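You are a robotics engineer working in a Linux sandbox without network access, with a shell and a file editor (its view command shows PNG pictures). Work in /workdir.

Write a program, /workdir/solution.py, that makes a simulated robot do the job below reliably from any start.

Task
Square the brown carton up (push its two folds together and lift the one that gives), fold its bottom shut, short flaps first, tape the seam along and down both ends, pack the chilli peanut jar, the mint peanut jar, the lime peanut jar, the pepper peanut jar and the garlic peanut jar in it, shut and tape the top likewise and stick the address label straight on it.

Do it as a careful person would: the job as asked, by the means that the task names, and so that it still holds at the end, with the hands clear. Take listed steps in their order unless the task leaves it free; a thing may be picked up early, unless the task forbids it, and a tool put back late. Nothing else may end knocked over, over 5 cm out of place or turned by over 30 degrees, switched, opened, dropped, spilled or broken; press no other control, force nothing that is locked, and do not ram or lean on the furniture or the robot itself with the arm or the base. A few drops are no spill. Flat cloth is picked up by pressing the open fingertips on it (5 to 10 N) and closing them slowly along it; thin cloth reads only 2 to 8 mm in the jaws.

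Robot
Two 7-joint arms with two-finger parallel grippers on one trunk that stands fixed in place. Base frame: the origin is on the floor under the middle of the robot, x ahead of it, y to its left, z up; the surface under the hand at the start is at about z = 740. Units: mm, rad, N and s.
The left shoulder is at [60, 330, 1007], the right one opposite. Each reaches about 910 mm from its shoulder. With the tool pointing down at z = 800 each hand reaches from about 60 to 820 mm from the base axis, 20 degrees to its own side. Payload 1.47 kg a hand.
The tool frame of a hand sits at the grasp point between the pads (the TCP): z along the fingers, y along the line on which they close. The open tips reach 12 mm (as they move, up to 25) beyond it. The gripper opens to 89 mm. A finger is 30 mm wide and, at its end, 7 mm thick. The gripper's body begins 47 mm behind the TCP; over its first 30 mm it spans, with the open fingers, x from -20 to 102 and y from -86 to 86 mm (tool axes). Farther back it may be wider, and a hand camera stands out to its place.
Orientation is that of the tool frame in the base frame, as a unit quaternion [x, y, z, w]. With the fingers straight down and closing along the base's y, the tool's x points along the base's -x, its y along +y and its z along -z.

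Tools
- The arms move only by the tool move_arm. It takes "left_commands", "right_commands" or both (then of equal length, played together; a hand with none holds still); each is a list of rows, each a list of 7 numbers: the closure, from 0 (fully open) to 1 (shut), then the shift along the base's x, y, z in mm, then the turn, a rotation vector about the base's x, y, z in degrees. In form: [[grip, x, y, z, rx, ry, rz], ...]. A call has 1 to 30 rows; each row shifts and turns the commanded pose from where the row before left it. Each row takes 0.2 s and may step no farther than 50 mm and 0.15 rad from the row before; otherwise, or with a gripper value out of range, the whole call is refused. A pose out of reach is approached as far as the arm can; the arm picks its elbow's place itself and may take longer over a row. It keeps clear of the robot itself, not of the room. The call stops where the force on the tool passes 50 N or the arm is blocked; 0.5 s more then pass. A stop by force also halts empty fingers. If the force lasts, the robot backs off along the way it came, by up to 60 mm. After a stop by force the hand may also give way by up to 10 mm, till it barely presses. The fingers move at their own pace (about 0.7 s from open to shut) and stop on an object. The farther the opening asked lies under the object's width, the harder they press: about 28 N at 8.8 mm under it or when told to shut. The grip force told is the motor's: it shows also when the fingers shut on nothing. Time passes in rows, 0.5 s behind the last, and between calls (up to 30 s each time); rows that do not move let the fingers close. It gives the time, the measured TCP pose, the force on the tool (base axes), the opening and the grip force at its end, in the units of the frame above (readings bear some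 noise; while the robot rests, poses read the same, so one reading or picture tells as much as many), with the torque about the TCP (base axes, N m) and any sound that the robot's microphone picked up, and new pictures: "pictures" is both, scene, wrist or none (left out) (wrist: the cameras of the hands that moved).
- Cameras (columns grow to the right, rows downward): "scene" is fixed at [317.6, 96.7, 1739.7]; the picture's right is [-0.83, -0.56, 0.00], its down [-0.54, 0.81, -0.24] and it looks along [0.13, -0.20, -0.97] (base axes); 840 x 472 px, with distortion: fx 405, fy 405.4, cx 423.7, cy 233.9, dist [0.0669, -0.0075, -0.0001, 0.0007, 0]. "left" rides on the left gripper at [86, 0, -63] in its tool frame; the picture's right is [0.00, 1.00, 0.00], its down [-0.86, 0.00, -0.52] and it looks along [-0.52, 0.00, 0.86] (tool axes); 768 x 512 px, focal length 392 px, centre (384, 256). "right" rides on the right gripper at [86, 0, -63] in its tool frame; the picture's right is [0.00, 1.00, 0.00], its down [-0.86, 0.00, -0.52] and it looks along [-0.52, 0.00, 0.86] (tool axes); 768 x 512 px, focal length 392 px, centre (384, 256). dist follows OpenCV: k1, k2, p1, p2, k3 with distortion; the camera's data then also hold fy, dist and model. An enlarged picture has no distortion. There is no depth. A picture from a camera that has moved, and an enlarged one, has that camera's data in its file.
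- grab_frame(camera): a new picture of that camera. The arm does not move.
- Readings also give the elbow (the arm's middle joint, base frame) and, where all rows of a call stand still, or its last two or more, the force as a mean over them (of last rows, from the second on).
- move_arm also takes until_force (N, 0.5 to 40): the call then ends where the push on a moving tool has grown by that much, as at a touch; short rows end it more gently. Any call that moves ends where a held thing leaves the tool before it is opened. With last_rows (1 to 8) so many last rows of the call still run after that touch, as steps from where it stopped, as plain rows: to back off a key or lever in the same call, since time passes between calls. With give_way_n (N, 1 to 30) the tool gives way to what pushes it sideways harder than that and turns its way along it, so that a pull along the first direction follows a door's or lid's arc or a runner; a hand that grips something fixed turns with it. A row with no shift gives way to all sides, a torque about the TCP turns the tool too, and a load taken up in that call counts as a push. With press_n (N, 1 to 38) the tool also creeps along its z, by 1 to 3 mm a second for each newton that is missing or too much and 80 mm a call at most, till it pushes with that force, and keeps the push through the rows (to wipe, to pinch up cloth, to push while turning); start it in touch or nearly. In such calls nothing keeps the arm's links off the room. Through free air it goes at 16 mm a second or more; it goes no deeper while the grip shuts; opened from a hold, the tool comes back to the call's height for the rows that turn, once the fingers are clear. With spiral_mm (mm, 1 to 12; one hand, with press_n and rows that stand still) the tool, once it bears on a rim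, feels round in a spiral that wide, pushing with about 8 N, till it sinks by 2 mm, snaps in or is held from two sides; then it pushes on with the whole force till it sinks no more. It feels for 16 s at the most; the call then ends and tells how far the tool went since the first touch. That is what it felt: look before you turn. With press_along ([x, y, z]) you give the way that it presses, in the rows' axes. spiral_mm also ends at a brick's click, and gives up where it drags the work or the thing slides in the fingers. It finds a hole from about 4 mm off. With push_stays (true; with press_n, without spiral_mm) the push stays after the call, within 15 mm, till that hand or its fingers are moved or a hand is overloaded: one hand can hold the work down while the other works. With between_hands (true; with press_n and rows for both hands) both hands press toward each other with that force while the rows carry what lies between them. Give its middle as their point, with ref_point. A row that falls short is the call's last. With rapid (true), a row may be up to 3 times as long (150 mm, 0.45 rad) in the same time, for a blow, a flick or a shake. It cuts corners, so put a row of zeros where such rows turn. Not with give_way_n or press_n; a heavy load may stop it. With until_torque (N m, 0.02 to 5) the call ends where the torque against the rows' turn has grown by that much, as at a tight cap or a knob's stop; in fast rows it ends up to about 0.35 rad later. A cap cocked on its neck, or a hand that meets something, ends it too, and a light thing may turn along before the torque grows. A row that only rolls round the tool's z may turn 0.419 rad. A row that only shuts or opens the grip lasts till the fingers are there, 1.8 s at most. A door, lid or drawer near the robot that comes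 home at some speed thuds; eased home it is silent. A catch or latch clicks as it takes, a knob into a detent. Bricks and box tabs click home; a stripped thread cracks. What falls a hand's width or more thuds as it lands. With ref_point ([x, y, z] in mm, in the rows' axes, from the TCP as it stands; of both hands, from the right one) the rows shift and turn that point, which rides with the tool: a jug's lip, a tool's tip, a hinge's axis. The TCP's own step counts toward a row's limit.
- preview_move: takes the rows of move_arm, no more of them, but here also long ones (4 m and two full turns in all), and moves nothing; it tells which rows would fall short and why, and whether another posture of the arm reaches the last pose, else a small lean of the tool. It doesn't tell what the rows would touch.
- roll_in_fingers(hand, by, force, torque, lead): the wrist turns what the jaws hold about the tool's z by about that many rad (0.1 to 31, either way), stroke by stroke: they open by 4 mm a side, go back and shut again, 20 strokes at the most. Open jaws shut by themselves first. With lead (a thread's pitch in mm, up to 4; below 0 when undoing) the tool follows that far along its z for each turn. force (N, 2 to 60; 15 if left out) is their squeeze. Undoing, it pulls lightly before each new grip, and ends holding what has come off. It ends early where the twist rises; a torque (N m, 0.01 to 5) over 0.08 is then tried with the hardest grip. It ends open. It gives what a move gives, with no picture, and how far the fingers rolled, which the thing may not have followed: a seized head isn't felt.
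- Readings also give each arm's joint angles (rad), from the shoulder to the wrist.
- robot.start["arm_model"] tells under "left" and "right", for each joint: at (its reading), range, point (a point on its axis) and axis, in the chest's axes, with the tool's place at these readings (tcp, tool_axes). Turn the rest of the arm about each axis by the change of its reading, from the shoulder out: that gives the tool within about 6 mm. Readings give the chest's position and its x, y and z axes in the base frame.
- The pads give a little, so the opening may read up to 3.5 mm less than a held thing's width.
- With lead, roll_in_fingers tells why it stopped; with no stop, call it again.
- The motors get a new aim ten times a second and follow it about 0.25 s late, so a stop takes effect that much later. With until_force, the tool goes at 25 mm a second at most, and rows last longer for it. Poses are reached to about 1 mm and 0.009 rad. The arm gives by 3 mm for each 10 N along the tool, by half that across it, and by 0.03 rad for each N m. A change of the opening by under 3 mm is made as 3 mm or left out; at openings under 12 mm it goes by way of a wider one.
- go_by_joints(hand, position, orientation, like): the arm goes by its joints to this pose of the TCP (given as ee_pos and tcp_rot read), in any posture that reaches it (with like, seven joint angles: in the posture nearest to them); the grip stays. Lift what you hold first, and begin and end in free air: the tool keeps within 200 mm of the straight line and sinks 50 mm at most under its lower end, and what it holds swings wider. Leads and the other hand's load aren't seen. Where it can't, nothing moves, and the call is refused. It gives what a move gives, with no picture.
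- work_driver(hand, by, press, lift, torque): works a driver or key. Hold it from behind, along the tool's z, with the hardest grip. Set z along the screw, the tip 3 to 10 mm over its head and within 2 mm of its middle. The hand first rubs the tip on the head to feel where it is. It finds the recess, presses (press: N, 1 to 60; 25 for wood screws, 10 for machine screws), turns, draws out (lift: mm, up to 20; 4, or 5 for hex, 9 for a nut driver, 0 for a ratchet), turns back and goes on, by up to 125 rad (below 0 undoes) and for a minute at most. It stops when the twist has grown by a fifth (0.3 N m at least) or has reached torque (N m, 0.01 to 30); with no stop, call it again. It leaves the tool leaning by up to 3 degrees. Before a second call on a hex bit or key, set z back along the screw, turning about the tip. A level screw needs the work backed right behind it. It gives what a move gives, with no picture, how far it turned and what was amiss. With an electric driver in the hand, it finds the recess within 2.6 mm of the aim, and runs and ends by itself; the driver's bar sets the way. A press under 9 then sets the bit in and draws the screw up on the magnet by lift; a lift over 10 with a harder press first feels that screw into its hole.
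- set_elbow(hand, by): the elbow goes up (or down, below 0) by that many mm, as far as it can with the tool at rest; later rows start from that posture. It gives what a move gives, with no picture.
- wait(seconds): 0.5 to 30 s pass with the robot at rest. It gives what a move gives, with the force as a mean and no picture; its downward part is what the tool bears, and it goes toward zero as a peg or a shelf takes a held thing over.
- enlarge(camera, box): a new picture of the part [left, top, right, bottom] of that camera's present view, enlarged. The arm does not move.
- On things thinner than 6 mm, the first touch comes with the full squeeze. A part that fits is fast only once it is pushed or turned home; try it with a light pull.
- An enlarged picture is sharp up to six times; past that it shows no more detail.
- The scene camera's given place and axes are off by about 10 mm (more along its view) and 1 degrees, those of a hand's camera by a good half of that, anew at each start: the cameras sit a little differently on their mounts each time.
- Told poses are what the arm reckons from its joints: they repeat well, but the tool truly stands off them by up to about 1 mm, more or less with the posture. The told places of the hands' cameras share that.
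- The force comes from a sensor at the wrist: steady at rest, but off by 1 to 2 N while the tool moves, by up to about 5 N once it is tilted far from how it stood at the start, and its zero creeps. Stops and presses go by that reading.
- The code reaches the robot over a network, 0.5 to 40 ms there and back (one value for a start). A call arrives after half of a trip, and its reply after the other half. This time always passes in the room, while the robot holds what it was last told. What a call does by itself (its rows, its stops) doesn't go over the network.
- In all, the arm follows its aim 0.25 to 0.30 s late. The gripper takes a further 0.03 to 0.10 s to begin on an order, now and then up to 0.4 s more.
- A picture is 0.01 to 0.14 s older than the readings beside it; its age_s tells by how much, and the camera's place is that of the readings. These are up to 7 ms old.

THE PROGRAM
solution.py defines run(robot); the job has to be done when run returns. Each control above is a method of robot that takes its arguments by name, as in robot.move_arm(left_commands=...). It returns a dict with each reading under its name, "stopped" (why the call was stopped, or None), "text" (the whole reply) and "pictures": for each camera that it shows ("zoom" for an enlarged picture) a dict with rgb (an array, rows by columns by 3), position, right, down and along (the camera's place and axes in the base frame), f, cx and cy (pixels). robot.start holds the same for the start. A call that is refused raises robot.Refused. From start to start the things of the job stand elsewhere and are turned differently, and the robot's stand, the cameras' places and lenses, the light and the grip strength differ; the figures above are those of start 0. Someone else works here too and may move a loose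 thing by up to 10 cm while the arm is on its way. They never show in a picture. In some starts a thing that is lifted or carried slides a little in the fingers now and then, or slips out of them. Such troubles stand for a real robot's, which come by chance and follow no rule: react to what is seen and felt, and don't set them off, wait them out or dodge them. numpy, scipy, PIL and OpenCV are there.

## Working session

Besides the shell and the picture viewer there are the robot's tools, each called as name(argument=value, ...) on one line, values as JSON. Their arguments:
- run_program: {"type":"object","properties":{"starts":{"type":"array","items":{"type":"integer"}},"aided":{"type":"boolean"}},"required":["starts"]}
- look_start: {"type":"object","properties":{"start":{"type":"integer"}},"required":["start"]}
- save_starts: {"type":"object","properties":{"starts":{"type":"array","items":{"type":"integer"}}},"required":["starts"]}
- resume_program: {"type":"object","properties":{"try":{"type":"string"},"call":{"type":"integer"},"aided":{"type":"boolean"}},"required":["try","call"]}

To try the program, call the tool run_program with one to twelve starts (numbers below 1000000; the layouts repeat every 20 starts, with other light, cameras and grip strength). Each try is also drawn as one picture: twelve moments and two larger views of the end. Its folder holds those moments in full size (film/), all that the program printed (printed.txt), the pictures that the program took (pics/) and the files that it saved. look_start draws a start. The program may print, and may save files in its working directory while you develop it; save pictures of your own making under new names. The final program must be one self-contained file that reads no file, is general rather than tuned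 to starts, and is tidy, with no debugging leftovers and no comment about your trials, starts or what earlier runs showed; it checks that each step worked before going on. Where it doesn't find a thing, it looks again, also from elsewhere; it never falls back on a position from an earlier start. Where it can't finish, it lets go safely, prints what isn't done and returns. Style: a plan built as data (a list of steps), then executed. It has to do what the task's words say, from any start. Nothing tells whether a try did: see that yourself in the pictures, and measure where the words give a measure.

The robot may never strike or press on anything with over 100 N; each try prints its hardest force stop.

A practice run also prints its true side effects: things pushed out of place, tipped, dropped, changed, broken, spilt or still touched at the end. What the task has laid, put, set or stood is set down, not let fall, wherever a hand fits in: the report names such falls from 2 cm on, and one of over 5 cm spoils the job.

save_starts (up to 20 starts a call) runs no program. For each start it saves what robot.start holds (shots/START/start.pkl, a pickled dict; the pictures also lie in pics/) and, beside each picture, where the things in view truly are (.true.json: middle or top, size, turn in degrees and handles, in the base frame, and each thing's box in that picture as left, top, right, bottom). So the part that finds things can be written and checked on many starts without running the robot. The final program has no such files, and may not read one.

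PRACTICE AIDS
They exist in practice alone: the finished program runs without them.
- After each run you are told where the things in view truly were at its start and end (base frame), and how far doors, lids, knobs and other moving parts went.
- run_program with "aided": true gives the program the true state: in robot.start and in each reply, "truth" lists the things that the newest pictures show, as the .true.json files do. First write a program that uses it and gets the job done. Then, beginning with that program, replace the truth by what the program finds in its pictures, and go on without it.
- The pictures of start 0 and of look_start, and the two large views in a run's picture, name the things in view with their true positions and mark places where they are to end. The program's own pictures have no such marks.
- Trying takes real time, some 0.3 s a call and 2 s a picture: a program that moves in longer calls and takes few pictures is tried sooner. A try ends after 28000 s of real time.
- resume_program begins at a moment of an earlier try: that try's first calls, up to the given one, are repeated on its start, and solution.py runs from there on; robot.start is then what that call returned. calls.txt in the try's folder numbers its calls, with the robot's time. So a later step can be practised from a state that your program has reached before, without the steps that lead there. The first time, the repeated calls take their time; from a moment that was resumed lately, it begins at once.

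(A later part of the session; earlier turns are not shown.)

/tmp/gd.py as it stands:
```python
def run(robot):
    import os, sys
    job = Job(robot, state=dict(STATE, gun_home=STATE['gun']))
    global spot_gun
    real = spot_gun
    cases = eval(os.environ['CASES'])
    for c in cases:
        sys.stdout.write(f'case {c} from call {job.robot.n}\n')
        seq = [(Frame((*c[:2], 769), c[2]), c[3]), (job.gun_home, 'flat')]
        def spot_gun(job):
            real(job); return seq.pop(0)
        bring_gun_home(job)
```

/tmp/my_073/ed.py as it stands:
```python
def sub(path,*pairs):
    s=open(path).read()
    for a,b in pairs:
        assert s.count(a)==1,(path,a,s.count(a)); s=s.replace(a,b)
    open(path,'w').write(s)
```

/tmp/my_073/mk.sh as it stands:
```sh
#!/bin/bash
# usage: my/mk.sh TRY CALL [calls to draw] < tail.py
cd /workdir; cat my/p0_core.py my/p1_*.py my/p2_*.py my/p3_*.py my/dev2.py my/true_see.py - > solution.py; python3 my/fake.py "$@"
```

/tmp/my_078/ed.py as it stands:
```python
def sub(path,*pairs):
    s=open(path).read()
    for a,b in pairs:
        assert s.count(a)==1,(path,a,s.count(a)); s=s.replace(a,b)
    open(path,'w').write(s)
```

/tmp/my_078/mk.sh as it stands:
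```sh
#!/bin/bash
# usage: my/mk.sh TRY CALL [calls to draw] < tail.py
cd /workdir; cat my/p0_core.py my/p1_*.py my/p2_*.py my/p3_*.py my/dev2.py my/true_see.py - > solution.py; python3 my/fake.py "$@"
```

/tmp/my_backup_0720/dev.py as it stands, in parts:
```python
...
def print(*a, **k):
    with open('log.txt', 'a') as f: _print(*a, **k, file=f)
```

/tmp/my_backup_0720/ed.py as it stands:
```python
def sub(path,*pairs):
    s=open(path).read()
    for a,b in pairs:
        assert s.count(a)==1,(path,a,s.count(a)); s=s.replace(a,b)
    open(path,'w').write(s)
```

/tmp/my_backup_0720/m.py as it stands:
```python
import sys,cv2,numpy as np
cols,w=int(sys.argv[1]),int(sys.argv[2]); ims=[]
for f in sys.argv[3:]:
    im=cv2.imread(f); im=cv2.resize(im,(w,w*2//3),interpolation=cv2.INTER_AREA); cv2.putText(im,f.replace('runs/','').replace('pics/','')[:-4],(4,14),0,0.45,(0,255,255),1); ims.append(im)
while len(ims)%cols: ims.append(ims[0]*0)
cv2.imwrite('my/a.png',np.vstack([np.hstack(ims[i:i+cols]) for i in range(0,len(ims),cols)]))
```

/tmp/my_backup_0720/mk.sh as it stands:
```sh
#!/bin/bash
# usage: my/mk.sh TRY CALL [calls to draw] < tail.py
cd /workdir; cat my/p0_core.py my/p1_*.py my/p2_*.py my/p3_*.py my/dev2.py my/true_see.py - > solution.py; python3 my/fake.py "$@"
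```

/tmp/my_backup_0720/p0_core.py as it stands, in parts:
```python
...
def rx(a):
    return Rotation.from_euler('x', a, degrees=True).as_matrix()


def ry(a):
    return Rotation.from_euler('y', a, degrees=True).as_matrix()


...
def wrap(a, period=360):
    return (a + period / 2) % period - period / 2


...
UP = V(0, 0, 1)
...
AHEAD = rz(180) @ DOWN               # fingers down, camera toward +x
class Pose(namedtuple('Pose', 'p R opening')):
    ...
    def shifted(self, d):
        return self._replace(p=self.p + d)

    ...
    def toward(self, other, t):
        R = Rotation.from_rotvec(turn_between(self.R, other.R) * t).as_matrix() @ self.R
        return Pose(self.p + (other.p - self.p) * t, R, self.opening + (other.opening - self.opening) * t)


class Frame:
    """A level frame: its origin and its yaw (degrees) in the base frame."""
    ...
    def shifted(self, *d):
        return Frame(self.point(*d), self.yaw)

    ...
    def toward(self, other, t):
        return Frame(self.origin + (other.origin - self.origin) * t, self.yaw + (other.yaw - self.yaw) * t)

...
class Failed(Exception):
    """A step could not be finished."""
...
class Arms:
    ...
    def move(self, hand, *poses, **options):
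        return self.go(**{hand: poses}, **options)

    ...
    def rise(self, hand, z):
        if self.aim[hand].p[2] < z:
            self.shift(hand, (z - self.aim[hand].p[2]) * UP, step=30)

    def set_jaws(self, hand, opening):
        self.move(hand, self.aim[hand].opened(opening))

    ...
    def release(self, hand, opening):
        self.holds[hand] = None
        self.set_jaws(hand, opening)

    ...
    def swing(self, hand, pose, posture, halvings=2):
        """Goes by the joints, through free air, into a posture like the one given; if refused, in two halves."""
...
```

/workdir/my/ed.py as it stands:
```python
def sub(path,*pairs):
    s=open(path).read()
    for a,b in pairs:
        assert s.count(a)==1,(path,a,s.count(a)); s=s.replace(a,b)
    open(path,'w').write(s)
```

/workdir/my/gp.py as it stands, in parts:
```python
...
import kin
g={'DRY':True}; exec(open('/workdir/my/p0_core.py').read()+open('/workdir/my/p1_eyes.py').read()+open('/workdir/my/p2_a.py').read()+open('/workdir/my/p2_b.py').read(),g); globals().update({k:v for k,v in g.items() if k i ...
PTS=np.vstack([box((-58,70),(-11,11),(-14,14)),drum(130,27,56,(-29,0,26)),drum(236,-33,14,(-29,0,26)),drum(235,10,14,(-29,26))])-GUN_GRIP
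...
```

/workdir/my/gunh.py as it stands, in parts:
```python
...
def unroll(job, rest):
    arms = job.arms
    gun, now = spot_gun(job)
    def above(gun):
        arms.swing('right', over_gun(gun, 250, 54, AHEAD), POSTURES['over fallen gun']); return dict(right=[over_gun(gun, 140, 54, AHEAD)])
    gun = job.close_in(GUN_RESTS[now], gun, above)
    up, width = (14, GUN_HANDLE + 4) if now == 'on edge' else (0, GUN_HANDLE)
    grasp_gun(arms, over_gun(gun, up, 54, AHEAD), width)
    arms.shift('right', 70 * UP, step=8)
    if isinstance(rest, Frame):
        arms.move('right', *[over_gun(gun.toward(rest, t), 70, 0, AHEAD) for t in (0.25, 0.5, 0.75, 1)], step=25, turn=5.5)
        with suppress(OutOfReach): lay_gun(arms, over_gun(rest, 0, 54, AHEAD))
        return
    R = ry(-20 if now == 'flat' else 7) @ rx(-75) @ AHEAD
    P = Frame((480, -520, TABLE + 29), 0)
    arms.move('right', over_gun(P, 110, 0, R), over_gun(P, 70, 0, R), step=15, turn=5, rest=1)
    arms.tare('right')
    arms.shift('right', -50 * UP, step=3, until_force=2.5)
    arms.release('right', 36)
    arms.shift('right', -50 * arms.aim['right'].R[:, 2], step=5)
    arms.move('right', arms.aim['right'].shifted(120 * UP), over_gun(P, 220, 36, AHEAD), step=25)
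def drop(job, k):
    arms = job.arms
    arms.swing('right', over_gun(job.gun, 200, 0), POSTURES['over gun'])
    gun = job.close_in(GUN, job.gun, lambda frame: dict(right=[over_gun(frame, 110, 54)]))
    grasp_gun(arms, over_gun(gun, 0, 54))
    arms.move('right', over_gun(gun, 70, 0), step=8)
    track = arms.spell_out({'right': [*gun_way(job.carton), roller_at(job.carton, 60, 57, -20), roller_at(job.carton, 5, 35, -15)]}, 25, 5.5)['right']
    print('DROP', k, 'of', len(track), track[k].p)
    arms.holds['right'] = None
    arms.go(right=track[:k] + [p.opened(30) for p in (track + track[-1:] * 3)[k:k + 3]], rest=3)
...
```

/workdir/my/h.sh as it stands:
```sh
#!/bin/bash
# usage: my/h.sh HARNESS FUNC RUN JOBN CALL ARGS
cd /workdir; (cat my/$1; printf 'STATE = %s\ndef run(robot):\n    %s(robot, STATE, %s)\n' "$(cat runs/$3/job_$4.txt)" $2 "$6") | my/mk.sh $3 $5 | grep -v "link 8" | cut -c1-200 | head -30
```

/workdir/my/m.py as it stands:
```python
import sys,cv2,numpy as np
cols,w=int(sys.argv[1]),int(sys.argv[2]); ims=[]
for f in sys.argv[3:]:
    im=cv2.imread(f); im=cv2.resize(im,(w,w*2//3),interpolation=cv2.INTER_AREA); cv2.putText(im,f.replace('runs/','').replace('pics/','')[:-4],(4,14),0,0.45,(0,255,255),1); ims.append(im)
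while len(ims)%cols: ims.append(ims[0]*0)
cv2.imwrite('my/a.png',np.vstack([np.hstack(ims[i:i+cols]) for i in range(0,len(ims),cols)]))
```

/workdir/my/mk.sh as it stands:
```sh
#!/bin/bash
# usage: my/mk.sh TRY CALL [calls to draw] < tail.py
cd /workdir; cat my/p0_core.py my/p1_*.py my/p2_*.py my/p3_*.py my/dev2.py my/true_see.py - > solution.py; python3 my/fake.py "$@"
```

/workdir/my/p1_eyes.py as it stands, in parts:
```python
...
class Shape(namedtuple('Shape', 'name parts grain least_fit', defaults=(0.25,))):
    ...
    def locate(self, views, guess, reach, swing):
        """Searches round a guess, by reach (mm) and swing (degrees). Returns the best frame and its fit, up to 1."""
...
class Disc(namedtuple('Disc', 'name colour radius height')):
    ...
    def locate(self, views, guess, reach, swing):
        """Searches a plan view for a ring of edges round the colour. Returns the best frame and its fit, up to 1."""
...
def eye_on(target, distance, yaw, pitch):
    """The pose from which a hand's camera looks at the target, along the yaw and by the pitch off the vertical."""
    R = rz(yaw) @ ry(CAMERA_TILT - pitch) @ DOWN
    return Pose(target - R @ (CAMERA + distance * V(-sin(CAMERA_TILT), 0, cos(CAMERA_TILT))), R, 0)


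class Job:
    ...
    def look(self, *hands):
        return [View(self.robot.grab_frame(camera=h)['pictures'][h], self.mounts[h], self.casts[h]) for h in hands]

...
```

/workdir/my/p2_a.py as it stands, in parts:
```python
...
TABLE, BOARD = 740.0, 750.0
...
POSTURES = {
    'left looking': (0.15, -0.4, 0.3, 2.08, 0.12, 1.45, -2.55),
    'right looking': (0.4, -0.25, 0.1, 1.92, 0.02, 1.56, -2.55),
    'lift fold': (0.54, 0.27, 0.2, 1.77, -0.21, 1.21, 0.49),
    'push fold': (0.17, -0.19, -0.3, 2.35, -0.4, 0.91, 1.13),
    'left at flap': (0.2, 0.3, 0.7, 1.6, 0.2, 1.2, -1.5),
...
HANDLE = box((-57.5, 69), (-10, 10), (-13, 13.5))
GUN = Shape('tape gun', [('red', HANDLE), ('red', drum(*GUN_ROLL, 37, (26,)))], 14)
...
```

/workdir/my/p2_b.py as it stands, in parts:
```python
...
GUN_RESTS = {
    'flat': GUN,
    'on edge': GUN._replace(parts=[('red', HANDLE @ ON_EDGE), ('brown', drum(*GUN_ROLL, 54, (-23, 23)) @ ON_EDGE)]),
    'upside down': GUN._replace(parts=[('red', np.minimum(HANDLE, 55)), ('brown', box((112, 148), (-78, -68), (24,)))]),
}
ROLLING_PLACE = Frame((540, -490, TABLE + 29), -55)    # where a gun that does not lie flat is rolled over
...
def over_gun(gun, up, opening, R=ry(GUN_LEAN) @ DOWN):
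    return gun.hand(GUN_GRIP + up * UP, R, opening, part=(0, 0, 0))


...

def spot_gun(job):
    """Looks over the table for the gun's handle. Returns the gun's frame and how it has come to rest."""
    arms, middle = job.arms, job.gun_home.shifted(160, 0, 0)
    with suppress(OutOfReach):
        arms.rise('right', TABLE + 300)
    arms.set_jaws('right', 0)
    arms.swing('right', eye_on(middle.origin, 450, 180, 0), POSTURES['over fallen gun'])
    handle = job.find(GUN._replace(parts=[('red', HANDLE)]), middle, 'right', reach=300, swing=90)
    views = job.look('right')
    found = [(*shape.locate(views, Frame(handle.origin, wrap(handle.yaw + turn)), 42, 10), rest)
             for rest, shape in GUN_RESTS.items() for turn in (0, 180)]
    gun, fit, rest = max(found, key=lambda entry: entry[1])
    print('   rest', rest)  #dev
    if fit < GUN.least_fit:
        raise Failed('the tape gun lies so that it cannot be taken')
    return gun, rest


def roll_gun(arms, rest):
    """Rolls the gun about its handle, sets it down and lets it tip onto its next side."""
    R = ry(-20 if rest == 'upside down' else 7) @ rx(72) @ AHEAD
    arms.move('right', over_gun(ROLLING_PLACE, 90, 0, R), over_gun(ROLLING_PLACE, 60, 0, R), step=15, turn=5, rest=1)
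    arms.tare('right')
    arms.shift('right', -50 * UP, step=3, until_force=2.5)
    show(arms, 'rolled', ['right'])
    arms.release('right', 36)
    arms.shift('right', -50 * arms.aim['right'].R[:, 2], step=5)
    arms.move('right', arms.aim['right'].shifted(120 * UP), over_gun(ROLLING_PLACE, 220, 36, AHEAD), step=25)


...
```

```bash
cd /workdir && cut -c1-230 runs/096_start205/log.txt; ls runs/096_start205/pics | grep png | tr '\n' ' '
```

```text
TEST [] 0
  TRUE 1 False {}
[5] see tape gun [ 742.5 -472.7  769. ] -18.1 fit 0.95 moved 221  5.4s
[6] see tape gun [ 742.5 -472.8  769. ] -18.1 fit 0.00 moved 0  0.3s
[6] see tape gun [ 752.8 -476.6  769. ] 162.3 fit 0.87 moved 11  0.2s
[6] see tape gun [ 740.4 -472.7  769. ] -22.7 fit -0.94 moved 2  0.2s
[6] see tape gun [ 753.1 -476.2  769. ] 167.9 fit -0.13 moved 11  0.1s
[6] see tape gun [ 755.8 -477.2  769. ] -18.1 fit 0.00 moved 14  0.1s
[6] see tape gun [ 753.4 -476.4  769. ] 161.9 fit -0.85 moved 11  0.2s
   rest flat
[10] see tape gun [ 751.9 -475.9  769. ] 162.4 fit 0.89 moved 1 err [ 1.4 -0.7  0. ] 0.4 1.3s
[16] gun down r p[ 415.9 -546.3  771.4] F[-0.5 -0.1 -1.6] w22.1
[22] see tape gun [ 470. -527.  769.] 34.6 fit 0.35 moved 62 err [99.7 14.4  0. ] 29.6 4.4s
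[23] see tape gun [ 470.  -526.9  769. ] 34.6 fit -0.99 moved 0 err [99.7 14.5  0. ] 29.6 0.2s
[23] see tape gun [ 479.5 -520.3  769. ] -145.4 fit -0.99 moved 12 err [109.6  20.2   0. ] -150.4 0.2s
[23] see tape gun [ 466.8 -539.   769. ] 27.0 fit -0.66 moved 12 err [95.4  2.7  0. ] 22.0 0.3s
[23] see tape gun [ 481.6 -521.6  769. ] -142.3 fit -0.99 moved 13 err [111.6  18.7   0. ] -147.3 0.2s
[23] see tape gun [ 478.6 -517.9  769. ] 44.3 fit -0.85 moved 13 err [109.   22.7   0. ] 39.3 0.2s
[23] see tape gun [ 477.4 -519.8  769. ] -136.6 fit -0.86 moved 10 err [107.7  20.9   0. ] -141.6 0.2s
   rest on edge
FAILED the tape gun lies so that it cannot be taken
  TRUE 25 False {'centre': [464.0, -525.0, 769.0], 'yaw': 5.0, 'tilt': 0, 'foot_top_z': [740.0, 798.0], 'handles': [[372.0, -550.0, 769.0]]}
164_scene.png 168_right.png 169_right.png 174_right.png 187_right.png 188_right.png 189_right.png 190_scene.png 
```

```bash
cd /workdir && python3 my/m.py 2 600 runs/096_start205/pics/187_right.png runs/096_start205/pics/190_scene.png
```

```text
(no output)
```

View /workdir/my/a.png

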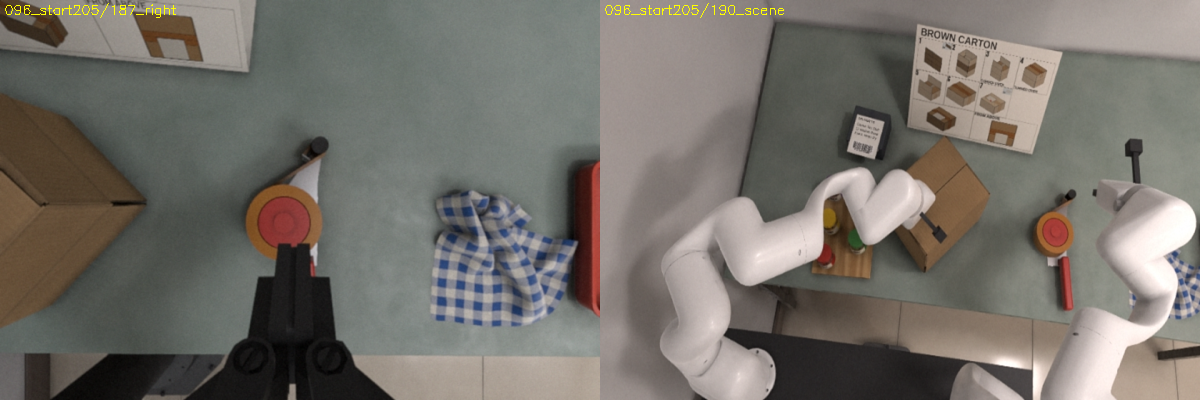

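```bash
cd /workdir && python3 - <<'EOF'
exec(open('/workdir/my/ed.py').read())
s=open('my/p2_b.py').read()
a=s.index('def spot_gun(job):'); b=s.index('def roll_gun(')
s=s[:a]+'''def spot_gun(job):
    """Looks for the gun's handle from several places. Returns the gun's frame and how it has come to rest."""
    arms = job.arms
    with suppress(OutOfReach):
        arms.rise('right', TABLE + 300)
    arms.set_jaws('right', 0)
    for shift in ((70, 0, 0), (250, 0, 0), (150, -110, 0)):
        middle = Frame(job.gun_home.origin + shift, 0)
        arms.swing('right', eye_on(middle.origin, 450, 180, 0), POSTURES['over fallen gun'])
        views = job.look('right')
        handle, _ = GUN._replace(parts=[('red', HANDLE)]).locate(views, middle, 300, 90)
        found = [(*shape.locate(views, Frame(handle.origin, wrap(handle.yaw + turn)), 42, 10), rest)
                 for rest, shape in GUN_RESTS.items() for turn in (0, 180)]
        gun, fit, rest = max(found, key=lambda entry: entry[1])
        print('   rest', rest, round(fit, 2))  #dev
        if fit > GUN.least_fit:
            return gun, rest
    raise Failed('the tape gun is not to be found lying so that it can be taken')


'''+s[b:]
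open('my/p2_b.py','w').write(s)
EOF
my/h.sh gunh.py guntests 093_start205 94 131 "[[], ['r'], ['r','r']]"
```

```text
FAILED the tape gun cannot be laid at its place
dry ok 129 calls 174 s {'left': array([ 0.3,  0.2,  0.6,  1.9, -0.2,  0.8, -1.3]), 'right': array([-0.4, -0.1, -0.1,  2.4, -0. ,  0.8, -0.6])}
```

resume_program(try="093_start205", call=131, aided=true)

```text
start 205: the program ran to its end; ended at 494 s after 117 calls; force stops 0; side effects: carton back bottom is still touched; carton front bottom is still touched; picture: runs/097_start205/film.png
truly, at the start (base frame, mm): brown carton middle [506.0, -149.0, 742.0], turned -85.0 degrees; chilli peanut jar middle [363.0, 168.0, 788.0], turned -98.0 degrees; brown carton inside top [462.0, -153.0, 838.0], turned -85.0 degrees; mint peanut jar middle [411.0, 77.0, 788.0], turned -89.0 degrees; lime peanut jar middle [455.0, 171.0, 788.0], turned -80.0 degrees; pepper peanut jar middle [503.0, 80.0, 788.0], turned -98.0 degrees; garlic peanut jar middle [547.0, 173.0, 788.0], turned -89.0 degrees; address label middle [696.0, 90.0, 815.0], turned -98.0 degrees; jar board middle [456.0, 125.0, 745.0], turned -89.0 degrees; brown carton left bottom flap middle [410.0, -137.0, 749.0], turned to 0.0 degrees (shut 90.0, open 0.0); brown carton left wall middle [505.0, -129.0, 749.0], turned to 2.0 degrees (shut 90.0, open 0.0); brown carton front bottom flap middle [408.0, -158.0, 742.0], turned to 0.0 degrees (shut 90.0, open 0.0); brown carton left top flap middle [599.0, -121.0, 749.0], turned to 0.0 degrees (shut 90.0, open 0.0); brown carton front top flap middle [605.0, -141.0, 742.0], turned to 0.0 degrees (shut 90.0, open 0.0); brown carton back bottom flap middle [424.0,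 -347.0, 752.0], turned to 0.0 degrees (shut 90.0, open 0.0); brown carton back wall middle [522.0, -339.0, 752.0], turned to 178.0 degrees (shut 90.0, open 0.0)
truly, at the end (base frame, mm): brown carton middle [581.0, -78.0, 886.0], turned 136.0 degrees; chilli peanut jar middle [363.0, 168.0, 788.0], turned -98.0 degrees; brown carton inside top [514.0, -148.0, 931.0], turned 136.0 degrees; mint peanut jar middle [411.0, 77.0, 788.0], turned -89.0 degrees; lime peanut jar middle [455.0, 171.0, 788.0], turned -80.0 degrees; pepper peanut jar middle [503.0, 80.0, 788.0], turned -98.0 degrees; garlic peanut jar middle [547.0, 173.0, 788.0], turned -89.0 degrees; address label middle [696.0, 90.0, 815.0], turned -98.0 degrees; brown carton right bottom flap middle [461.0, -100.0, 933.0], turned to 89.7 degrees (shut 90.0, open 0.0); brown carton back bottom flap middle [476.0, -179.0, 939.0], turned to 87.3 degrees (shut 90.0, open 0.0); brown carton front bottom flap middle [548.0, -113.0, 939.0], turned to 87.3 degrees (shut 90.0, open 0.0); brown carton right wall middle [427.0, -65.0, 886.0], turned to 88.0 degrees (shut 90.0, open 0.0); brown carton back wall middle [442.0, -214.0, 886.0], turned to 92.0 degrees (shut 90.0, open 0.0); brown carton left bottom flap middle [562.0, -192.0, 933.0], turned to 89.7 degrees (shut 90.0, open 0.0); brown carton right top flap middle [428.0, -66.0, 792.0], turned to 1.0 degrees (shut 90.0, open 0.0); brown carton left wall middle [596.0, -227.0, 886.0], turned to 88.0 degrees (shut 90.0, open 0.0)
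truly, parts that move: brown carton left bottom flap turns from 90 (shut) to 0 (open) degrees: 0 at the start, 0 to 89.7 on the way, 89.7 at the end; brown carton left wall turns from 90 (shut) to 0 (open) degrees: 2 at the start, 2 to 88 on the way, 88 at the end; brown carton front bottom flap turns from 90 (shut) to 0 (open) degrees: 0 at the start, 0 to 87.6 on the way, 87.3 at the end; brown carton left top flap turns from 90 (shut) to 0 (open) degrees: 0 at the start, 0 to 0 on the way, 0 at the end; brown carton front top flap turns from 90 (shut) to 0 (open) degrees: 0 at the start, 0 to 0 on the way, 0 at the end; brown carton back bottom flap turns from 90 (shut) to 0 (open) degrees: 0 at the start, 0 to 87.6 on the way, 87.3 at the end; brown carton back wall turns from 90 (shut) to 0 (open) degrees: 178 at the start, 92 to 178 on the way, 92 at the end; brown carton right bottom flap turns from 90 (shut) to 0 (open) degrees: 89.7 at the start, 89.7 to 89.7 on the way, 89.7 at the end
```

```bash
cd /workdir && grep -vE "fit (-|0.00)" runs/097_start205/log.txt | cut -c1-200; ls runs/097_start205/pics | grep png | tr '\n' ' '
```

```text
TEST [] 0
  TRUE 1 False {}
[5] see tape gun [ 669.4 -449.6  769. ] -19.2 fit 0.57 moved 249  6.0s
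[5] see tape gun [ 751.3 -477.6  769. ] 161.5 fit 0.74 moved 87  0.1s
   rest flat 0.74
[9] see tape gun [ 752.  -476.2  769. ] 162.3 fit 0.89 moved 2 err [ 1.2 -0.5  0. ] 0.3 1.4s
[15] gun down r p[ 416.  -547.4  770.5] F[-0.3 -0.6 -0.8] w22.1
[21] see tape gun [ 433.5 -546.1  769. ] 6.0 fit 0.42 moved 9 err [61.7 -0.5  0. ] 1.0 4.3s
[21] see tape gun [ 371.3 -552.1  769. ] 5.0 fit 0.03 moved 63 err [-0.8 -1.   0. ] 0.0 0.1s
[21] see tape gun [ 443.1 -534.6  769. ] 22.0 fit 0.40 moved 15 err [72.3 10.1  0. ] 17.0 0.1s
   rest upside down 0.4
[35] see tape gun [ 435.2 -545.6  769. ] 6.0 fit 0.42 moved 8 err [63.4 -0.1  0. ] 1.0 5.4s
[35] see tape gun [ 370.7 -548.3  769. ] 3.4 fit 0.01 moved 65 err [-1.1  2.8  0. ] -1.6 0.1s
[35] see tape gun [ 441.8 -534.9  769. ] 22.0 fit 0.39 moved 13 err [70.9  9.9  0. ] 17.0 0.1s
   rest upside down 0.39
[49] see tape gun [ 432.7 -544.4  769. ] 4.5 fit 0.43 moved 11 err [61.   1.2  0. ] -0.5 4.2s
[49] see tape gun [ 370.5 -548.9  769. ] 3.4 fit 0.02 moved 62 err [-1.3  2.2  0. ] -1.6 0.1s
[49] see tape gun [ 442.3 -534.9  769. ] 21.8 fit 0.40 moved 14 err [71.5 10.   0. ] 16.8 0.1s
   rest upside down 0.4
[63] see tape gun [ 435.7 -546.   769. ] 5.9 fit 0.42 moved 8 err [63.9 -0.6  0. ] 0.9 4.3s
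[63] see tape gun [ 442.2 -535.3  769. ] 22.1 fit 0.39 moved 13 err [71.3  9.5  0. ] 17.1 0.1s
   rest upside down 0.39
[77] see tape gun [ 434.2 -546.   769. ] 6.1 fit 0.42 moved 9 err [62.4 -0.5  0. ] 1.1 4.2s
[77] see tape gun [ 371.3 -552.1  769. ] 5.0 fit 0.01 moved 63 err [-0.8 -1.1  0. ] -0.0 0.1s
[77] see tape gun [ 441.1 -535.4  769. ] 22.0 fit 0.39 moved 13 err [70.2  9.5  0. ] 17.0 0.1s
   rest upside down 0.39
[91] see tape gun [ 433. -544.  769.] 4.3 fit 0.42 moved 11 err [61.4  1.6  0. ] -0.7 4.2s
[91] see tape gun [ 440.9 -535.1  769. ] 21.9 fit 0.39 moved 12 err [70.   9.8  0. ] 16.9 0.1s
   rest upside down 0.39
[105] see tape gun [ 434.1 -544.1  769. ] 4.4 fit 0.43 moved 10 err [62.4  1.4  0. ] -0.6 4.2s
[105] see tape gun [ 440.8 -535.7  769. ] 22.0 fit 0.39 moved 11 err [69.9  9.3  0. ] 17.0 0.1s
   rest upside down 0.39
FAILED the tape gun cannot be laid at its place
  TRUE 117 False {'centre': [463.0, -526.0, 769.0], 'yaw': 5.0, 'tilt': 0, 'foot_top_z': [740.0, 798.0], 'handles': [[372.0, -551.0, 769.0]]}
164_scene.png 168_right.png 173_right.png 186_right.png 190_right.png 193_right.png 195_right.png 197_right.png 201_right.png 206_right.png 208_right.png 210_right.png 212_right.png 216_right.png 221_right.png 223_right.png 225_right.png 227_right.png 231_right.png 236_right.png 238_right.png 240_right.png 242_right.png 246_right.png 251_right.png 253_right.png 255_right.png 257_right.png 261_right.png 265_right.png 268_right.png 270_right.png 272_right.png 276_right.png 280_right.png 282_right.png 284_right.png 287_right.png 288_right.png 289_scene.png 
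```

```bash
cd /workdir && python3 my/m.py 3 500 runs/097_start205/pics/{168,186,190}_right.png; grep -l -E "tilt': (7|8|9|1[0-9])[0-9]" runs/0[89]*/log.txt; grep -c . /dev/null; grep -h -E "TRUE" runs/083*/log.txt runs/08[4-6]*/log.txt runs/089*/log.txt runs/09[0-2]*/log.txt | cut -c1-170
```

```text
runs/080_start16/log.txt
runs/093_start208/log.txt
0
  TRUE True {'centre': [527.0, -521.0, 769.0], 'yaw': 101.0, 'tilt': 0, 'foot_top_z': [740.0, 798.0], 'handles': [[562.0, -609.0, 769.0]]}
  TRUE False {'centre': [505.0, -534.0, 769.0], 'yaw': 0.0, 'tilt': 0, 'foot_top_z': [740.0, 798.0], 'handles': [[411.0, -552.0, 769.0]]}
  TRUE True {'centre': [597.0, -520.0, 769.0], 'yaw': 146.0, 'tilt': 0, 'foot_top_z': [740.0, 798.0], 'handles': [[684.0, -559.0, 769.0]]}
  TRUE False {'centre': [505.0, -535.0, 769.0], 'yaw': 0.0, 'tilt': 0, 'foot_top_z': [740.0, 798.0], 'handles': [[412.0, -552.0, 769.0]]}
  TRUE False {'centre': [541.0, -489.0, 962.0], 'yaw': 132.0, 'tilt': 33, 'foot_top_z': [858.0, 1067.0], 'handles': [[610.0, -541.0, 1003.0]]}
  TRUE False {'centre': [541.0, -489.0, 962.0], 'yaw': 132.0, 'tilt': 33, 'foot_top_z': [858.0, 1067.0], 'handles': [[610.0, -541.0, 1003.0]]}grep: runs/089*/log.txt: No such file or directory
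grep: runs/09[0-2]*/log.txt: No such file or directory
```

View /workdir/my/a.png

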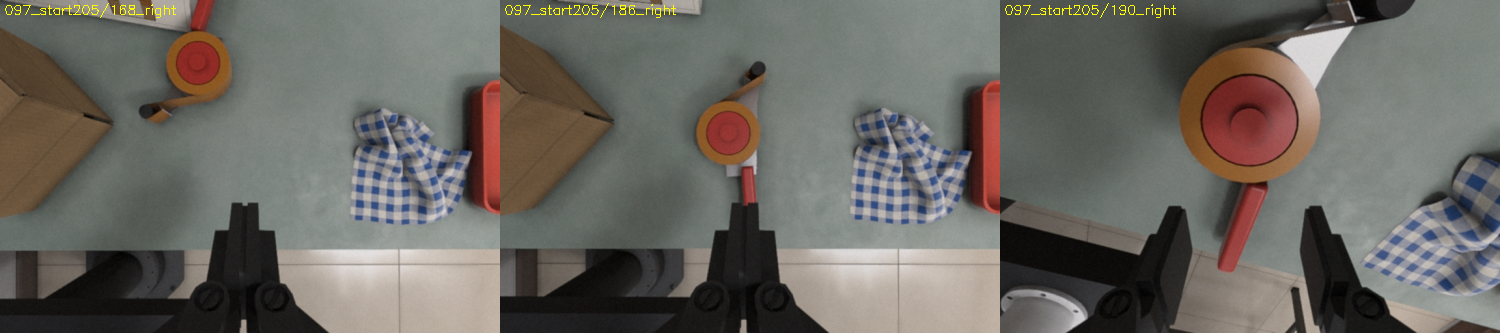

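```bash
cd /workdir && python3 - <<'EOF'
s=open('my/p2_b.py').read()
a=s.index('def spot_gun(job):'); b=s.index('def roll_gun(')
s=s[:a]+'''def spot_gun(job):
    """Looks for the gun's handle from several places. Returns the gun's frame and how it has come to rest."""
    arms, found = job.arms, []
    with suppress(OutOfReach):
        arms.rise('right', TABLE + 300)
    arms.set_jaws('right', 0)
    for shift in ((-15, 0, 0), (130, -80, 0), (250, 30, 0)):
        middle = Frame(job.gun_home.origin + shift, 0)
        arms.swing('right', eye_on(middle.origin, 450, 180, 0), POSTURES['over fallen gun'])
        views = job.look('right')
        handle, _ = GUN._replace(parts=[('red', HANDLE)]).locate(views, middle, 240, 90)
        found += [(*shape.locate(views, Frame(handle.origin, wrap(handle.yaw + turn)), 42, 10), rest)
                  for rest, shape in GUN_RESTS.items() for turn in (0, 180)]
        gun, fit, rest = max(found, key=lambda entry: entry[1])
        print('   rest', rest, round(fit, 2), np.round([100 * e[1] for e in found[-6:]]))  #dev
        if fit > 0.7:
            break
    if fit < GUN.least_fit:
        raise Failed('the tape gun is not to be found lying so that it can be taken')
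    return gun, rest


'''+s[b:]
open('my/p2_b.py','w').write(s)
EOF
(printf 'STATE = %s\n' "$(cat runs/093_start205/job_94.txt)"; cat /tmp/gd.py) | CASES="[(752,-476,162,'flat')]" my/mk.sh 093_start205 94 | grep -v "link 8" | cut -c1-200
my/h.sh gunh.py guntests 093_start205 94 131 "[[], ['r'], ['r','r']]"
```

```text
case (752, -476, 162, 'flat') from call 0
dry ok 23 calls 30 s {'left': array([ 0.3,  0.2,  0.6,  1.9, -0.2,  0.8, -1.3]), 'right': array([-0.8, -0.8, -0.1,  2.4,  0.4,  1.2, -1. ])}
call 37: pair 51.0 links (7, 5) row 4
call 58: pair 51.0 links (7, 5) row 4
call 76: pair 51.0 links (7, 5) row 4
dry ok 80 calls 124 s {'left': array([ 0.3,  0.2,  0.6,  1.9, -0.2,  0.8, -1.3]), 'right': array([-0.8, -0.8, -0.1,  2.4,  0.4,  1.2, -1. ])}
```

resume_program(try="093_start205", call=131, aided=true)

```text
start 205: the program ran to its end; ended at 373 s after 38 calls; force stops 0; side effects: carton back bottom is still touched; carton front bottom is still touched; tape gun is still touched; picture: runs/098_start205/film.png
truly, at the start (base frame, mm): brown carton middle [506.0, -149.0, 742.0], turned -85.0 degrees; chilli peanut jar middle [363.0, 168.0, 788.0], turned -98.0 degrees; brown carton inside top [462.0, -153.0, 838.0], turned -85.0 degrees; mint peanut jar middle [411.0, 77.0, 788.0], turned -89.0 degrees; lime peanut jar middle [455.0, 171.0, 788.0], turned -80.0 degrees; pepper peanut jar middle [503.0, 80.0, 788.0], turned -98.0 degrees; garlic peanut jar middle [547.0, 173.0, 788.0], turned -89.0 degrees; address label middle [696.0, 90.0, 815.0], turned -98.0 degrees; jar board middle [456.0, 125.0, 745.0], turned -89.0 degrees; brown carton left bottom flap middle [410.0, -137.0, 749.0], turned to 0.0 degrees (shut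 90.0, open 0.0); brown carton left wall middle [505.0, -129.0, 749.0], turned to 2.0 degrees (shut 90.0, open 0.0); brown carton front bottom flap middle [408.0, -158.0, 742.0], turned to 0.0 degrees (shut 90.0, open 0.0); brown carton left top flap middle [599.0, -121.0, 749.0], turned to 0.0 degrees (shut 90.0, open 0.0); brown carton front top flap middle [605.0, -141.0, 742.0], turned to 0.0 degrees (shut 90.0, open 0.0); brown carton back bottom flap middle [424.0, -347.0, 752.0], turned to 0.0 degrees (shut 90.0, open 0.0); brown carton back wall middle [522.0, -339.0, 752.0], turned to 178.0 degrees (shut 90.0, open 0.0)
truly, at the end (base frame, mm): brown carton middle [582.0, -77.0, 886.0], turned 137.0 degrees; chilli peanut jar middle [363.0, 168.0, 788.0], turned -98.0 degrees; brown carton inside top [515.0, -147.0, 931.0], turned 137.0 degrees; mint peanut jar middle [411.0, 77.0, 788.0], turned -89.0 degrees; lime peanut jar middle [455.0, 171.0, 788.0], turned -80.0 degrees; pepper peanut jar middle [503.0, 80.0, 788.0], turned -98.0 degrees; garlic peanut jar middle [547.0, 173.0, 788.0], turned -89.0 degrees; address label middle [696.0, 90.0, 815.0], turned -98.0 degrees; brown carton right bottom flap middle [462.0, -99.0, 933.0], turned to 89.7 degrees (shut 90.0, open 0.0); brown carton back bottom flap middle [477.0, -178.0, 940.0], turned to 86.2 degrees (shut 90.0, open 0.0); red tape gun middle [576.0, -541.0, 868.0], turned -34.0 degrees; brown carton front bottom flap middle [549.0, -112.0, 940.0], turned to 86.2 degrees (shut 90.0, open 0.0); brown carton right wall middle [428.0, -65.0, 886.0], turned to 88.0 degrees (shut 90.0, open 0.0); brown carton back wall middle [444.0, -213.0, 886.0], turned to 92.0 degrees (shut 90.0, open 0.0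); brown carton left bottom flap middle [564.0, -191.0, 933.0], turned to 89.7 degrees (shut 90.0, open 0.0); brown carton right top flap middle [429.0, -65.0, 792.0], turned to 1.0 degrees (shut 90.0, open 0.0)
truly, parts that move: brown carton left bottom flap turns from 90 (shut) to 0 (open) degrees: 0 at the start, 0 to 89.7 on the way, 89.7 at the end; brown carton left wall turns from 90 (shut) to 0 (open) degrees: 2 at the start, 2 to 88 on the way, 88 at the end; brown carton front bottom flap turns from 90 (shut) to 0 (open) degrees: 0 at the start, 0 to 87.6 on the way, 86.2 at the end; brown carton left top flap turns from 90 (shut) to 0 (open) degrees: 0 at the start, 0 to 0 on the way, 0 at the end; brown carton front top flap turns from 90 (shut) to 0 (open) degrees: 0 at the start, 0 to 0 on the way, 0 at the end; brown carton back bottom flap turns from 90 (shut) to 0 (open) degrees: 0 at the start, 0 to 87.6 on the way, 86.2 at the end; brown carton back wall turns from 90 (shut) to 0 (open) degrees: 178 at the start, 92 to 178 on the way, 92 at the end; brown carton right bottom flap turns from 90 (shut) to 0 (open) degrees: 89.7 at the start, 89.7 to 89.7 on the way, 89.7 at the end
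```

```bash
cd /workdir && grep -vE "see tape gun.* 0\.[0-4]s" runs/098_start205/log.txt | cut -c1-200; ls runs/098_start205/pics | grep png | tr '\n' ' '
```

```text
TEST [] 0
  TRUE 1 False {}
[5] see tape gun [ 609.7 -429.9  769. ] -75.6 fit -0.03 moved 281  3.1s
   rest flat 0.0 [  0. -99.   0. -99.   0. -85.]
[7] see tape gun [ 740.5 -473.1  769. ] -18.7 fit 0.93 moved 286  2.9s
   rest flat 0.84 [  0.  84.  -5.  -6.   0. -85.]
[11] see tape gun [ 752.  -475.9  769. ] 162.4 fit 0.90 moved 1 err [ 1.3 -0.7  0. ] 0.4 1.2s
[17] gun down r p[ 417.1 -547.3  771.3] F[-0.9  0.  -0. ] w22.1
[23] see tape gun [ 369.7 -552.6  769. ] 4.9 fit 0.97 moved 13 err [-0.4 -1.6  0. ] -0.1 3.4s
   rest flat 0.87 [ 87. -99.  11. -98. -85. -83.]
  TRUE 24 False {'centre': [462.0, -526.0, 769.0], 'yaw': 5.0, 'tilt': 0, 'foot_top_z': [740.0, 798.0], 'handles': [[370.0, -551.0, 769.0]]}
TEST ['r'] 24
[27] see tape gun [ 369.4 -552.6  769. ] 4.8 fit 0.97 moved 13 err [-0.7 -1.5  0. ] -0.2 2.9s
   rest flat 0.87 [ 87. -99.  11. -98. -86. -83.]
[31] see tape gun [ 370.8 -551.   769. ] 4.6 fit 0.96 moved 2 err [ 0.8 -0.   0. ] -0.4 0.9s
   [36 move_arm] the right wrist leant on something, up to 14 N | stopped in row 17 (right hand): the arm was blocked (hand on something outside)
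FAILED stopped in row 17 (right hand): the arm was blocked (hand on something outside); the commanded pose is now the measured one
  TRUE 38 True {'centre': [576.0, -541.0, 868.0], 'yaw': -34.0, 'tilt': 62, 'foot_top_z': [795.0, 942.0], 'handles': [[494.0, -495.0, 881.0]]}
164_scene.png 168_right.png 170_right.png 175_right.png 188_right.png 189_scene.png 192_right.png 196_right.png 203_right.png 204_scene.png 
```

```bash
cd /workdir && python3 - <<'EOF'
exec(open('/workdir/my/ed.py').read())
sub('my/gunh.py',("P = Frame((480, -520, TABLE + 29), 0)\n    arms.move('right', ","P = Frame((610, -640, TABLE + 29), 90)\n    arms.move('right', over_gun(gun.toward(P, 0.5), 110, 0, AHEAD), over_gun(P, 110, 0, AHEAD), "))
EOF
my/h.sh gunh.py guntests 093_start205 94 94 "[['r'], ['r','r']]"
```

```text
call 12: right limit 0.06 j7 row 29
call 13: right limit 0.01 j7 row 8
call 15: right limit 0.0 j7 row 0
call 16: right limit 0.0 j7 row 0
call 17: right limit 0.0 j7 row 0
call 18: right limit 0.04 j7 row 0
call 34: right limit 0.04 j7 row 29
call 35: right limit 0.02 j7 row 8
call 37: right limit 0.0 j7 row 3
call 38: right limit 0.0 j7 row 0
call 39: right limit 0.0 j7 row 0
call 40: right limit 0.04 j7 row 0
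call 53: right limit 0.04 j7 row 29
call 54: right limit 0.02 j7 row 8
call 56: right limit 0.0 j7 row 3
call 57: right limit 0.0 j7 row 0
call 58: right limit 0.0 j7 row 0
call 59: right limit 0.04 j7 row 0
dry ok 63 calls 111 s {'left': array([ 0.3,  0.2,  0.6,  1.9, -0.2,  0.8, -1.3]), 'right': array([-0.8, -0.8, -0.1,  2.4,  0.4,  1.2, -1. ])}
```

```bash
cd /workdir && sed -i 's/P = Frame((610, -640, TABLE + 29), 90)/P = Frame((590, -640, TABLE + 29), 60)/' my/gunh.py; my/h.sh gunh.py guntests 093_start205 94 94 "[['r'], ['r','r']]"
```

```text
call 15: right table -24.0 link 5 row 16
call 16: right table -24.0 link 5 row 0
call 17: right table -22.0 link 5 row 0
call 37: right table -24.0 link 5 row 16
call 38: right table -24.0 link 5 row 0
call 39: right table -23.0 link 5 row 0
call 56: right table -24.0 link 5 row 16
call 57: right table -24.0 link 5 row 0
call 58: right table -23.0 link 5 row 0
dry ok 63 calls 108 s {'left': array([ 0.3,  0.2,  0.6,  1.9, -0.2,  0.8, -1.3]), 'right': array([-0.8, -0.8, -0.1,  2.4,  0.4,  1.2, -1. ])}
```

```bash
cd /workdir && sed -i 's/@ rx(-75) @ AHEAD/@ rx(-69) @ AHEAD/' my/gunh.py; my/h.sh gunh.py guntests 093_start205 94 94 "[['r'], ['r','r']]"
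```

```text
call 15: right table -1.0 link 4 row 16
call 16: right table -1.0 link 4 row 0
call 17: right table 0.0 link 4 row 0
call 37: right table -2.0 link 4 row 16
call 38: right table -2.0 link 4 row 0
call 39: right table 0.0 link 4 row 0
call 56: right table -2.0 link 4 row 16
call 57: right table -2.0 link 4 row 0
call 58: right table 0.0 link 4 row 0
dry ok 63 calls 107 s {'left': array([ 0.3,  0.2,  0.6,  1.9, -0.2,  0.8, -1.3]), 'right': array([-0.8, -0.8, -0.1,  2.4,  0.4,  1.2, -1. ])}
```

resume_program(try="098_start205", call=155, aided=true)

```text
start 205: the program ran to its end; ended at 492 s after 75 calls; force stops 0; side effects: carton back bottom is still touched; carton front bottom is still touched; picture: runs/099_start205/film.png
truly, at the start (base frame, mm): brown carton middle [506.0, -149.0, 742.0], turned -85.0 degrees; chilli peanut jar middle [363.0, 168.0, 788.0], turned -98.0 degrees; brown carton inside top [462.0, -153.0, 838.0], turned -85.0 degrees; mint peanut jar middle [411.0, 77.0, 788.0], turned -89.0 degrees; lime peanut jar middle [455.0, 171.0, 788.0], turned -80.0 degrees; pepper peanut jar middle [503.0, 80.0, 788.0], turned -98.0 degrees; garlic peanut jar middle [547.0, 173.0, 788.0], turned -89.0 degrees; address label middle [696.0, 90.0, 815.0], turned -98.0 degrees; jar board middle [456.0, 125.0, 745.0], turned -89.0 degrees; brown carton left bottom flap middle [410.0, -137.0, 749.0], turned to 0.0 degrees (shut 90.0, open 0.0); brown carton left wall middle [505.0, -129.0, 749.0], turned to 2.0 degrees (shut 90.0, open 0.0); brown carton front bottom flap middle [408.0, -158.0, 742.0], turned to 0.0 degrees (shut 90.0, open 0.0); brown carton left top flap middle [599.0, -121.0, 749.0],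 turned to 0.0 degrees (shut 90.0, open 0.0); brown carton front top flap middle [605.0, -141.0, 742.0], turned to 0.0 degrees (shut 90.0, open 0.0); brown carton back bottom flap middle [424.0, -347.0, 752.0], turned to 0.0 degrees (shut 90.0, open 0.0); brown carton back wall middle [522.0, -339.0, 752.0], turned to 178.0 degrees (shut 90.0, open 0.0)
truly, at the end (base frame, mm): brown carton middle [581.0, -79.0, 886.0], turned 136.0 degrees; chilli peanut jar middle [363.0, 168.0, 788.0], turned -98.0 degrees; brown carton inside top [514.0, -148.0, 931.0], turned 136.0 degrees; mint peanut jar middle [411.0, 77.0, 788.0], turned -89.0 degrees; lime peanut jar middle [455.0, 171.0, 788.0], turned -80.0 degrees; pepper peanut jar middle [503.0, 80.0, 788.0], turned -98.0 degrees; garlic peanut jar middle [547.0, 173.0, 788.0], turned -89.0 degrees; address label middle [696.0, 90.0, 815.0], turned -98.0 degrees; brown carton right bottom flap middle [461.0, -100.0, 933.0], turned to 89.7 degrees (shut 90.0, open 0.0); brown carton back bottom flap middle [476.0, -179.0, 940.0], turned to 87.1 degrees (shut 90.0, open 0.0); brown carton front bottom flap middle [548.0, -113.0, 940.0], turned to 87.1 degrees (shut 90.0, open 0.0); brown carton right wall middle [427.0, -65.0, 886.0], turned to 88.0 degrees (shut 90.0, open 0.0); brown carton back wall middle [442.0, -214.0, 886.0], turned to 92.0 degrees (shut 90.0, open 0.0); brown carton left bottom flap middle [562.0, -193.0, 933.0], turned to 89.7 degrees (shut 90.0, open 0.0); brown carton right top flap middle [428.0, -66.0, 792.0], turned to 1.0 degrees (shut 90.0, open 0.0); brown carton back top flap middle [443.0, -213.0, 788.0], turned to 1.6 degrees (shut 90.0, open 0.0)
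truly, parts that move: brown carton left bottom flap turns from 90 (shut) to 0 (open) degrees: 0 at the start, 0 to 89.7 on the way, 89.7 at the end; brown carton left wall turns from 90 (shut) to 0 (open) degrees: 2 at the start, 2 to 88 on the way, 88 at the end; brown carton front bottom flap turns from 90 (shut) to 0 (open) degrees: 0 at the start, 0 to 87.6 on the way, 87.1 at the end; brown carton left top flap turns from 90 (shut) to 0 (open) degrees: 0 at the start, 0 to 0 on the way, 0 at the end; brown carton front top flap turns from 90 (shut) to 0 (open) degrees: 0 at the start, 0 to 0 on the way, 0 at the end; brown carton back bottom flap turns from 90 (shut) to 0 (open) degrees: 0 at the start, 0 to 87.6 on the way, 87.1 at the end; brown carton back wall turns from 90 (shut) to 0 (open) degrees: 178 at the start, 92 to 178 on the way, 92 at the end; brown carton right bottom flap turns from 90 (shut) to 0 (open) degrees: 89.7 at the start, 89.7 to 89.7 on the way, 89.7 at the end
```

```bash
cd /workdir && grep -vE "see tape gun.* 0\.[0-4]s" runs/099_start205/log.txt | cut -c1-200; ls runs/099_start205/pics | grep png | tr '\n' ' '
```

```text
TEST ['r'] 0
[3] see tape gun [ 369.  -549.9  769. ] 5.1 fit 0.97 moved 13  3.3s
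   rest flat 0.87 [ 87. -99.  11. -98. -86. -81.]
[7] see tape gun [ 371.  -552.2  769. ] 5.0 fit 0.96 moved 2 err [ 0.9 -1.2  0. ] 0.0 0.9s
   [15 move_arm] stopped in row 13 (right hand): touch
  TRUE 20 False {'centre': [694.0, -625.0, 769.0], 'yaw': 25.0, 'tilt': 0, 'foot_top_z': [740.0, 798.0], 'handles': [[617.0, -680.0, 769.0]]}
[24] see tape gun [ 613.8 -679.3  769. ] 26.6 fit 0.97 moved 288 err [-2.6  2.   0. ] 1.6 3.4s
   rest on edge 0.49 [  0. -99.  49. -99.   0. -86.]
[26] see tape gun [ 616.5 -680.1  769. ] 24.9 fit 0.98 moved 125 err [-0.5  0.1  0. ] -0.1 3.1s
   rest flat 0.84 [ 84. -99.   2. -96. -85. -86.]
[30] see tape gun [ 617.4 -679.7  769. ] 25.0 fit 0.95 moved 1 err [0.5 0.1 0. ] -0.0 0.8s
[36] gun down r p[ 416.3 -547.7  771. ] F[ 1.  -0.2 -1.3] w22.1
[42] see tape gun [ 372.  -549.7  769. ] 5.0 fit 0.97 moved 16 err [0.1 1.3 0. ] -0.0 3.0s
   rest flat 0.87 [ 87. -99.  12. -98. -86. -77.]
  TRUE 43 False {'centre': [464.0, -526.0, 769.0], 'yaw': 5.0, 'tilt': 0, 'foot_top_z': [740.0, 798.0], 'handles': [[372.0, -551.0, 769.0]]}
TEST ['r', 'r'] 43
[46] see tape gun [ 371.8 -552.7  769. ] 4.9 fit 0.97 moved 15 err [-0.3 -1.7  0. ] -0.1 3.0s
   rest flat 0.87 [ 87. -99.  12. -98. -86. -83.]
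[50] see tape gun [ 373.1 -552.3  769. ] 5.1 fit 0.96 moved 2 err [ 1.  -1.4  0. ] 0.1 1.0s
   [58 move_arm] stopped in row 12 (right hand): touch
[66] see tape gun [ 612.7 -680.8  769. ] 21.7 fit 0.96 moved 287 err [-3.1  1.3  0. ] 1.7 2.8s
   rest on edge 0.47 [  0. -99.  47. -99.   0. -86.]
[68] see tape gun [ 617.5 -680.9  769. ] 20.2 fit 0.97 moved 126 err [ 1.4 -0.4  0. ] 0.2 2.9s
   rest flat 0.84 [ 84. -99.   0. -99. -86. -86.]
   refused it found no way there; nothing moved [-0.5, 0.99, -0.08, 0.4, 0.07, 1.73, -0.88]
   refused it found no way there; nothing moved [-0.5, 0.99, -0.06, 0.4, 0.05, 1.73, -0.87]
   refused it found no way there; nothing moved [-0.5, 0.99, -0.05, 0.4, 0.04, 1.73, -0.87]
FAILED it found no way there; nothing moved
  TRUE 72 False {'centre': [698.0, -633.0, 769.0], 'yaw': 20.0, 'tilt': 0, 'foot_top_z': [740.0, 798.0], 'handles': [[616.0, -681.0, 769.0]]}
190_scene.png 193_right.png 197_right.png 211_scene.png 215_right.png 217_right.png 221_right.png 234_right.png 235_scene.png 238_right.png 242_right.png 259_right.png 262_right.png 268_right.png 269_scene.png 
```

```bash
cd /workdir && python3 - <<'EOF'
exec(open('/workdir/my/ed.py').read())
sub('my/gunh.py',("R = ry(-20 if now == 'flat' else 7) @ rx(-69) @ AHEAD","R = ry(-20 if rest == 'e' else 0) @ rx(-84 if rest == 'e' else -125) @ AHEAD"),
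("P = Frame((590, -640, TABLE + 29), 60)","P = Frame((610, -640, TABLE + 29), 80)"),
("over_gun(P, 110, 0, R), over_gun(P, 70, 0, R), step=15","over_gun(P, 110 if rest == 'e' else 200, 0, R), over_gun(P, 70 if rest == 'e' else 190, 0, R), step=15"),
("    arms.shift('right', -50 * UP, step=3, until_force=2.5)\n","    if rest == 'e': arms.shift('right', -35 * UP, step=3, until_force=2.5)\n"),
("    arms.shift('right', -50 * arms.aim['right'].R[:, 2], step=5)\n","    if rest == 'e': arms.shift('right', -50 * arms.aim['right'].R[:, 2], step=5)\n"),
("arms.aim['right'].shifted(120 * UP), over_gun(P, 220, 36, AHEAD)","arms.aim['right'].shifted(80 * UP), over_gun(P.shifted(0, 60, 0), 200, 36, AHEAD)"))
EOF
my/h.sh gunh.py guntests 093_start205 94 94 "[['e'], ['u']]"
```

```text
call 13: right limit 0.05 j7 row 6
call 15: right limit 0.03 j7 row 11; right table -7.0 link 4 row 11
call 16: right limit 0.03 j7 row 0; right table -7.0 link 4 row 0
call 17: right limit 0.03 j7 row 10; right table -7.0 link 4 row 0
call 18: right limit 0.04 j7 row 0
call 35: right limit 0.0 j2 row 10; right table -47.0 link 4 row 13
call 37: right limit 0.0 j2 row 0; right table -47.0 link 4 row 0
call 38: right limit 0.02 j2 row 0; right table -27.0 link 4 row 0
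dry ok 42 calls 71 s {'left': array([ 0.3,  0.2,  0.6,  1.9, -0.2,  0.8, -1.3]), 'right': array([-0.8, -0.8, -0.1,  2.4,  0.4,  1.2, -1. ])}
```

```bash
cd /workdir && python3 - <<'EOF'
s=open('my/gunh.py').read()
a=s.index("    R = ry(-20 if rest == 'e'"); b=s.index('def drop(job, k)')
s=s[:a]+'''    P = ROLLING_PLACE
    arms.move('right', over_gun(P, 110, 0, AHEAD), over_gun(P, 130, 0, rx(60) @ AHEAD), over_gun(P, 170, 0, rx(128) @ AHEAD), step=15, turn=5, rest=1)
    arms.release('right', 70)
    arms.move('right', arms.aim['right'].shifted(40 * UP), over_gun(P, 220, 70, rx(70) @ AHEAD), over_gun(P, 220, 70, AHEAD), step=25)
'''+s[b:]
open('my/gunh.py','w').write(s)
EOF
my/h.sh gunh.py guntests 093_start205 94 94 "[['u']]"
```

```text
call 13: right table 6.0 link 5 row 6
call 14: right table 6.0 link 5 row 0
dry ok 19 calls 32 s {'left': array([ 0.3,  0.2,  0.6,  1.9, -0.2,  0.8, -1.3]), 'right': array([-0.8, -0.8, -0.1,  2.4,  0.4,  1.2, -1. ])}
```

```bash
cd /workdir && sed -i 's/over_gun(P, 170, 0, rx(128)/over_gun(P, 185, 0, rx(128)/' my/gunh.py; my/h.sh gunh.py guntests 093_start205 94 94 "[['u'], ['u']]"
```

```text
dry ok 38 calls 65 s {'left': array([ 0.3,  0.2,  0.6,  1.9, -0.2,  0.8, -1.3]), 'right': array([-0.8, -0.8, -0.1,  2.4,  0.4,  1.2, -1. ])}
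```

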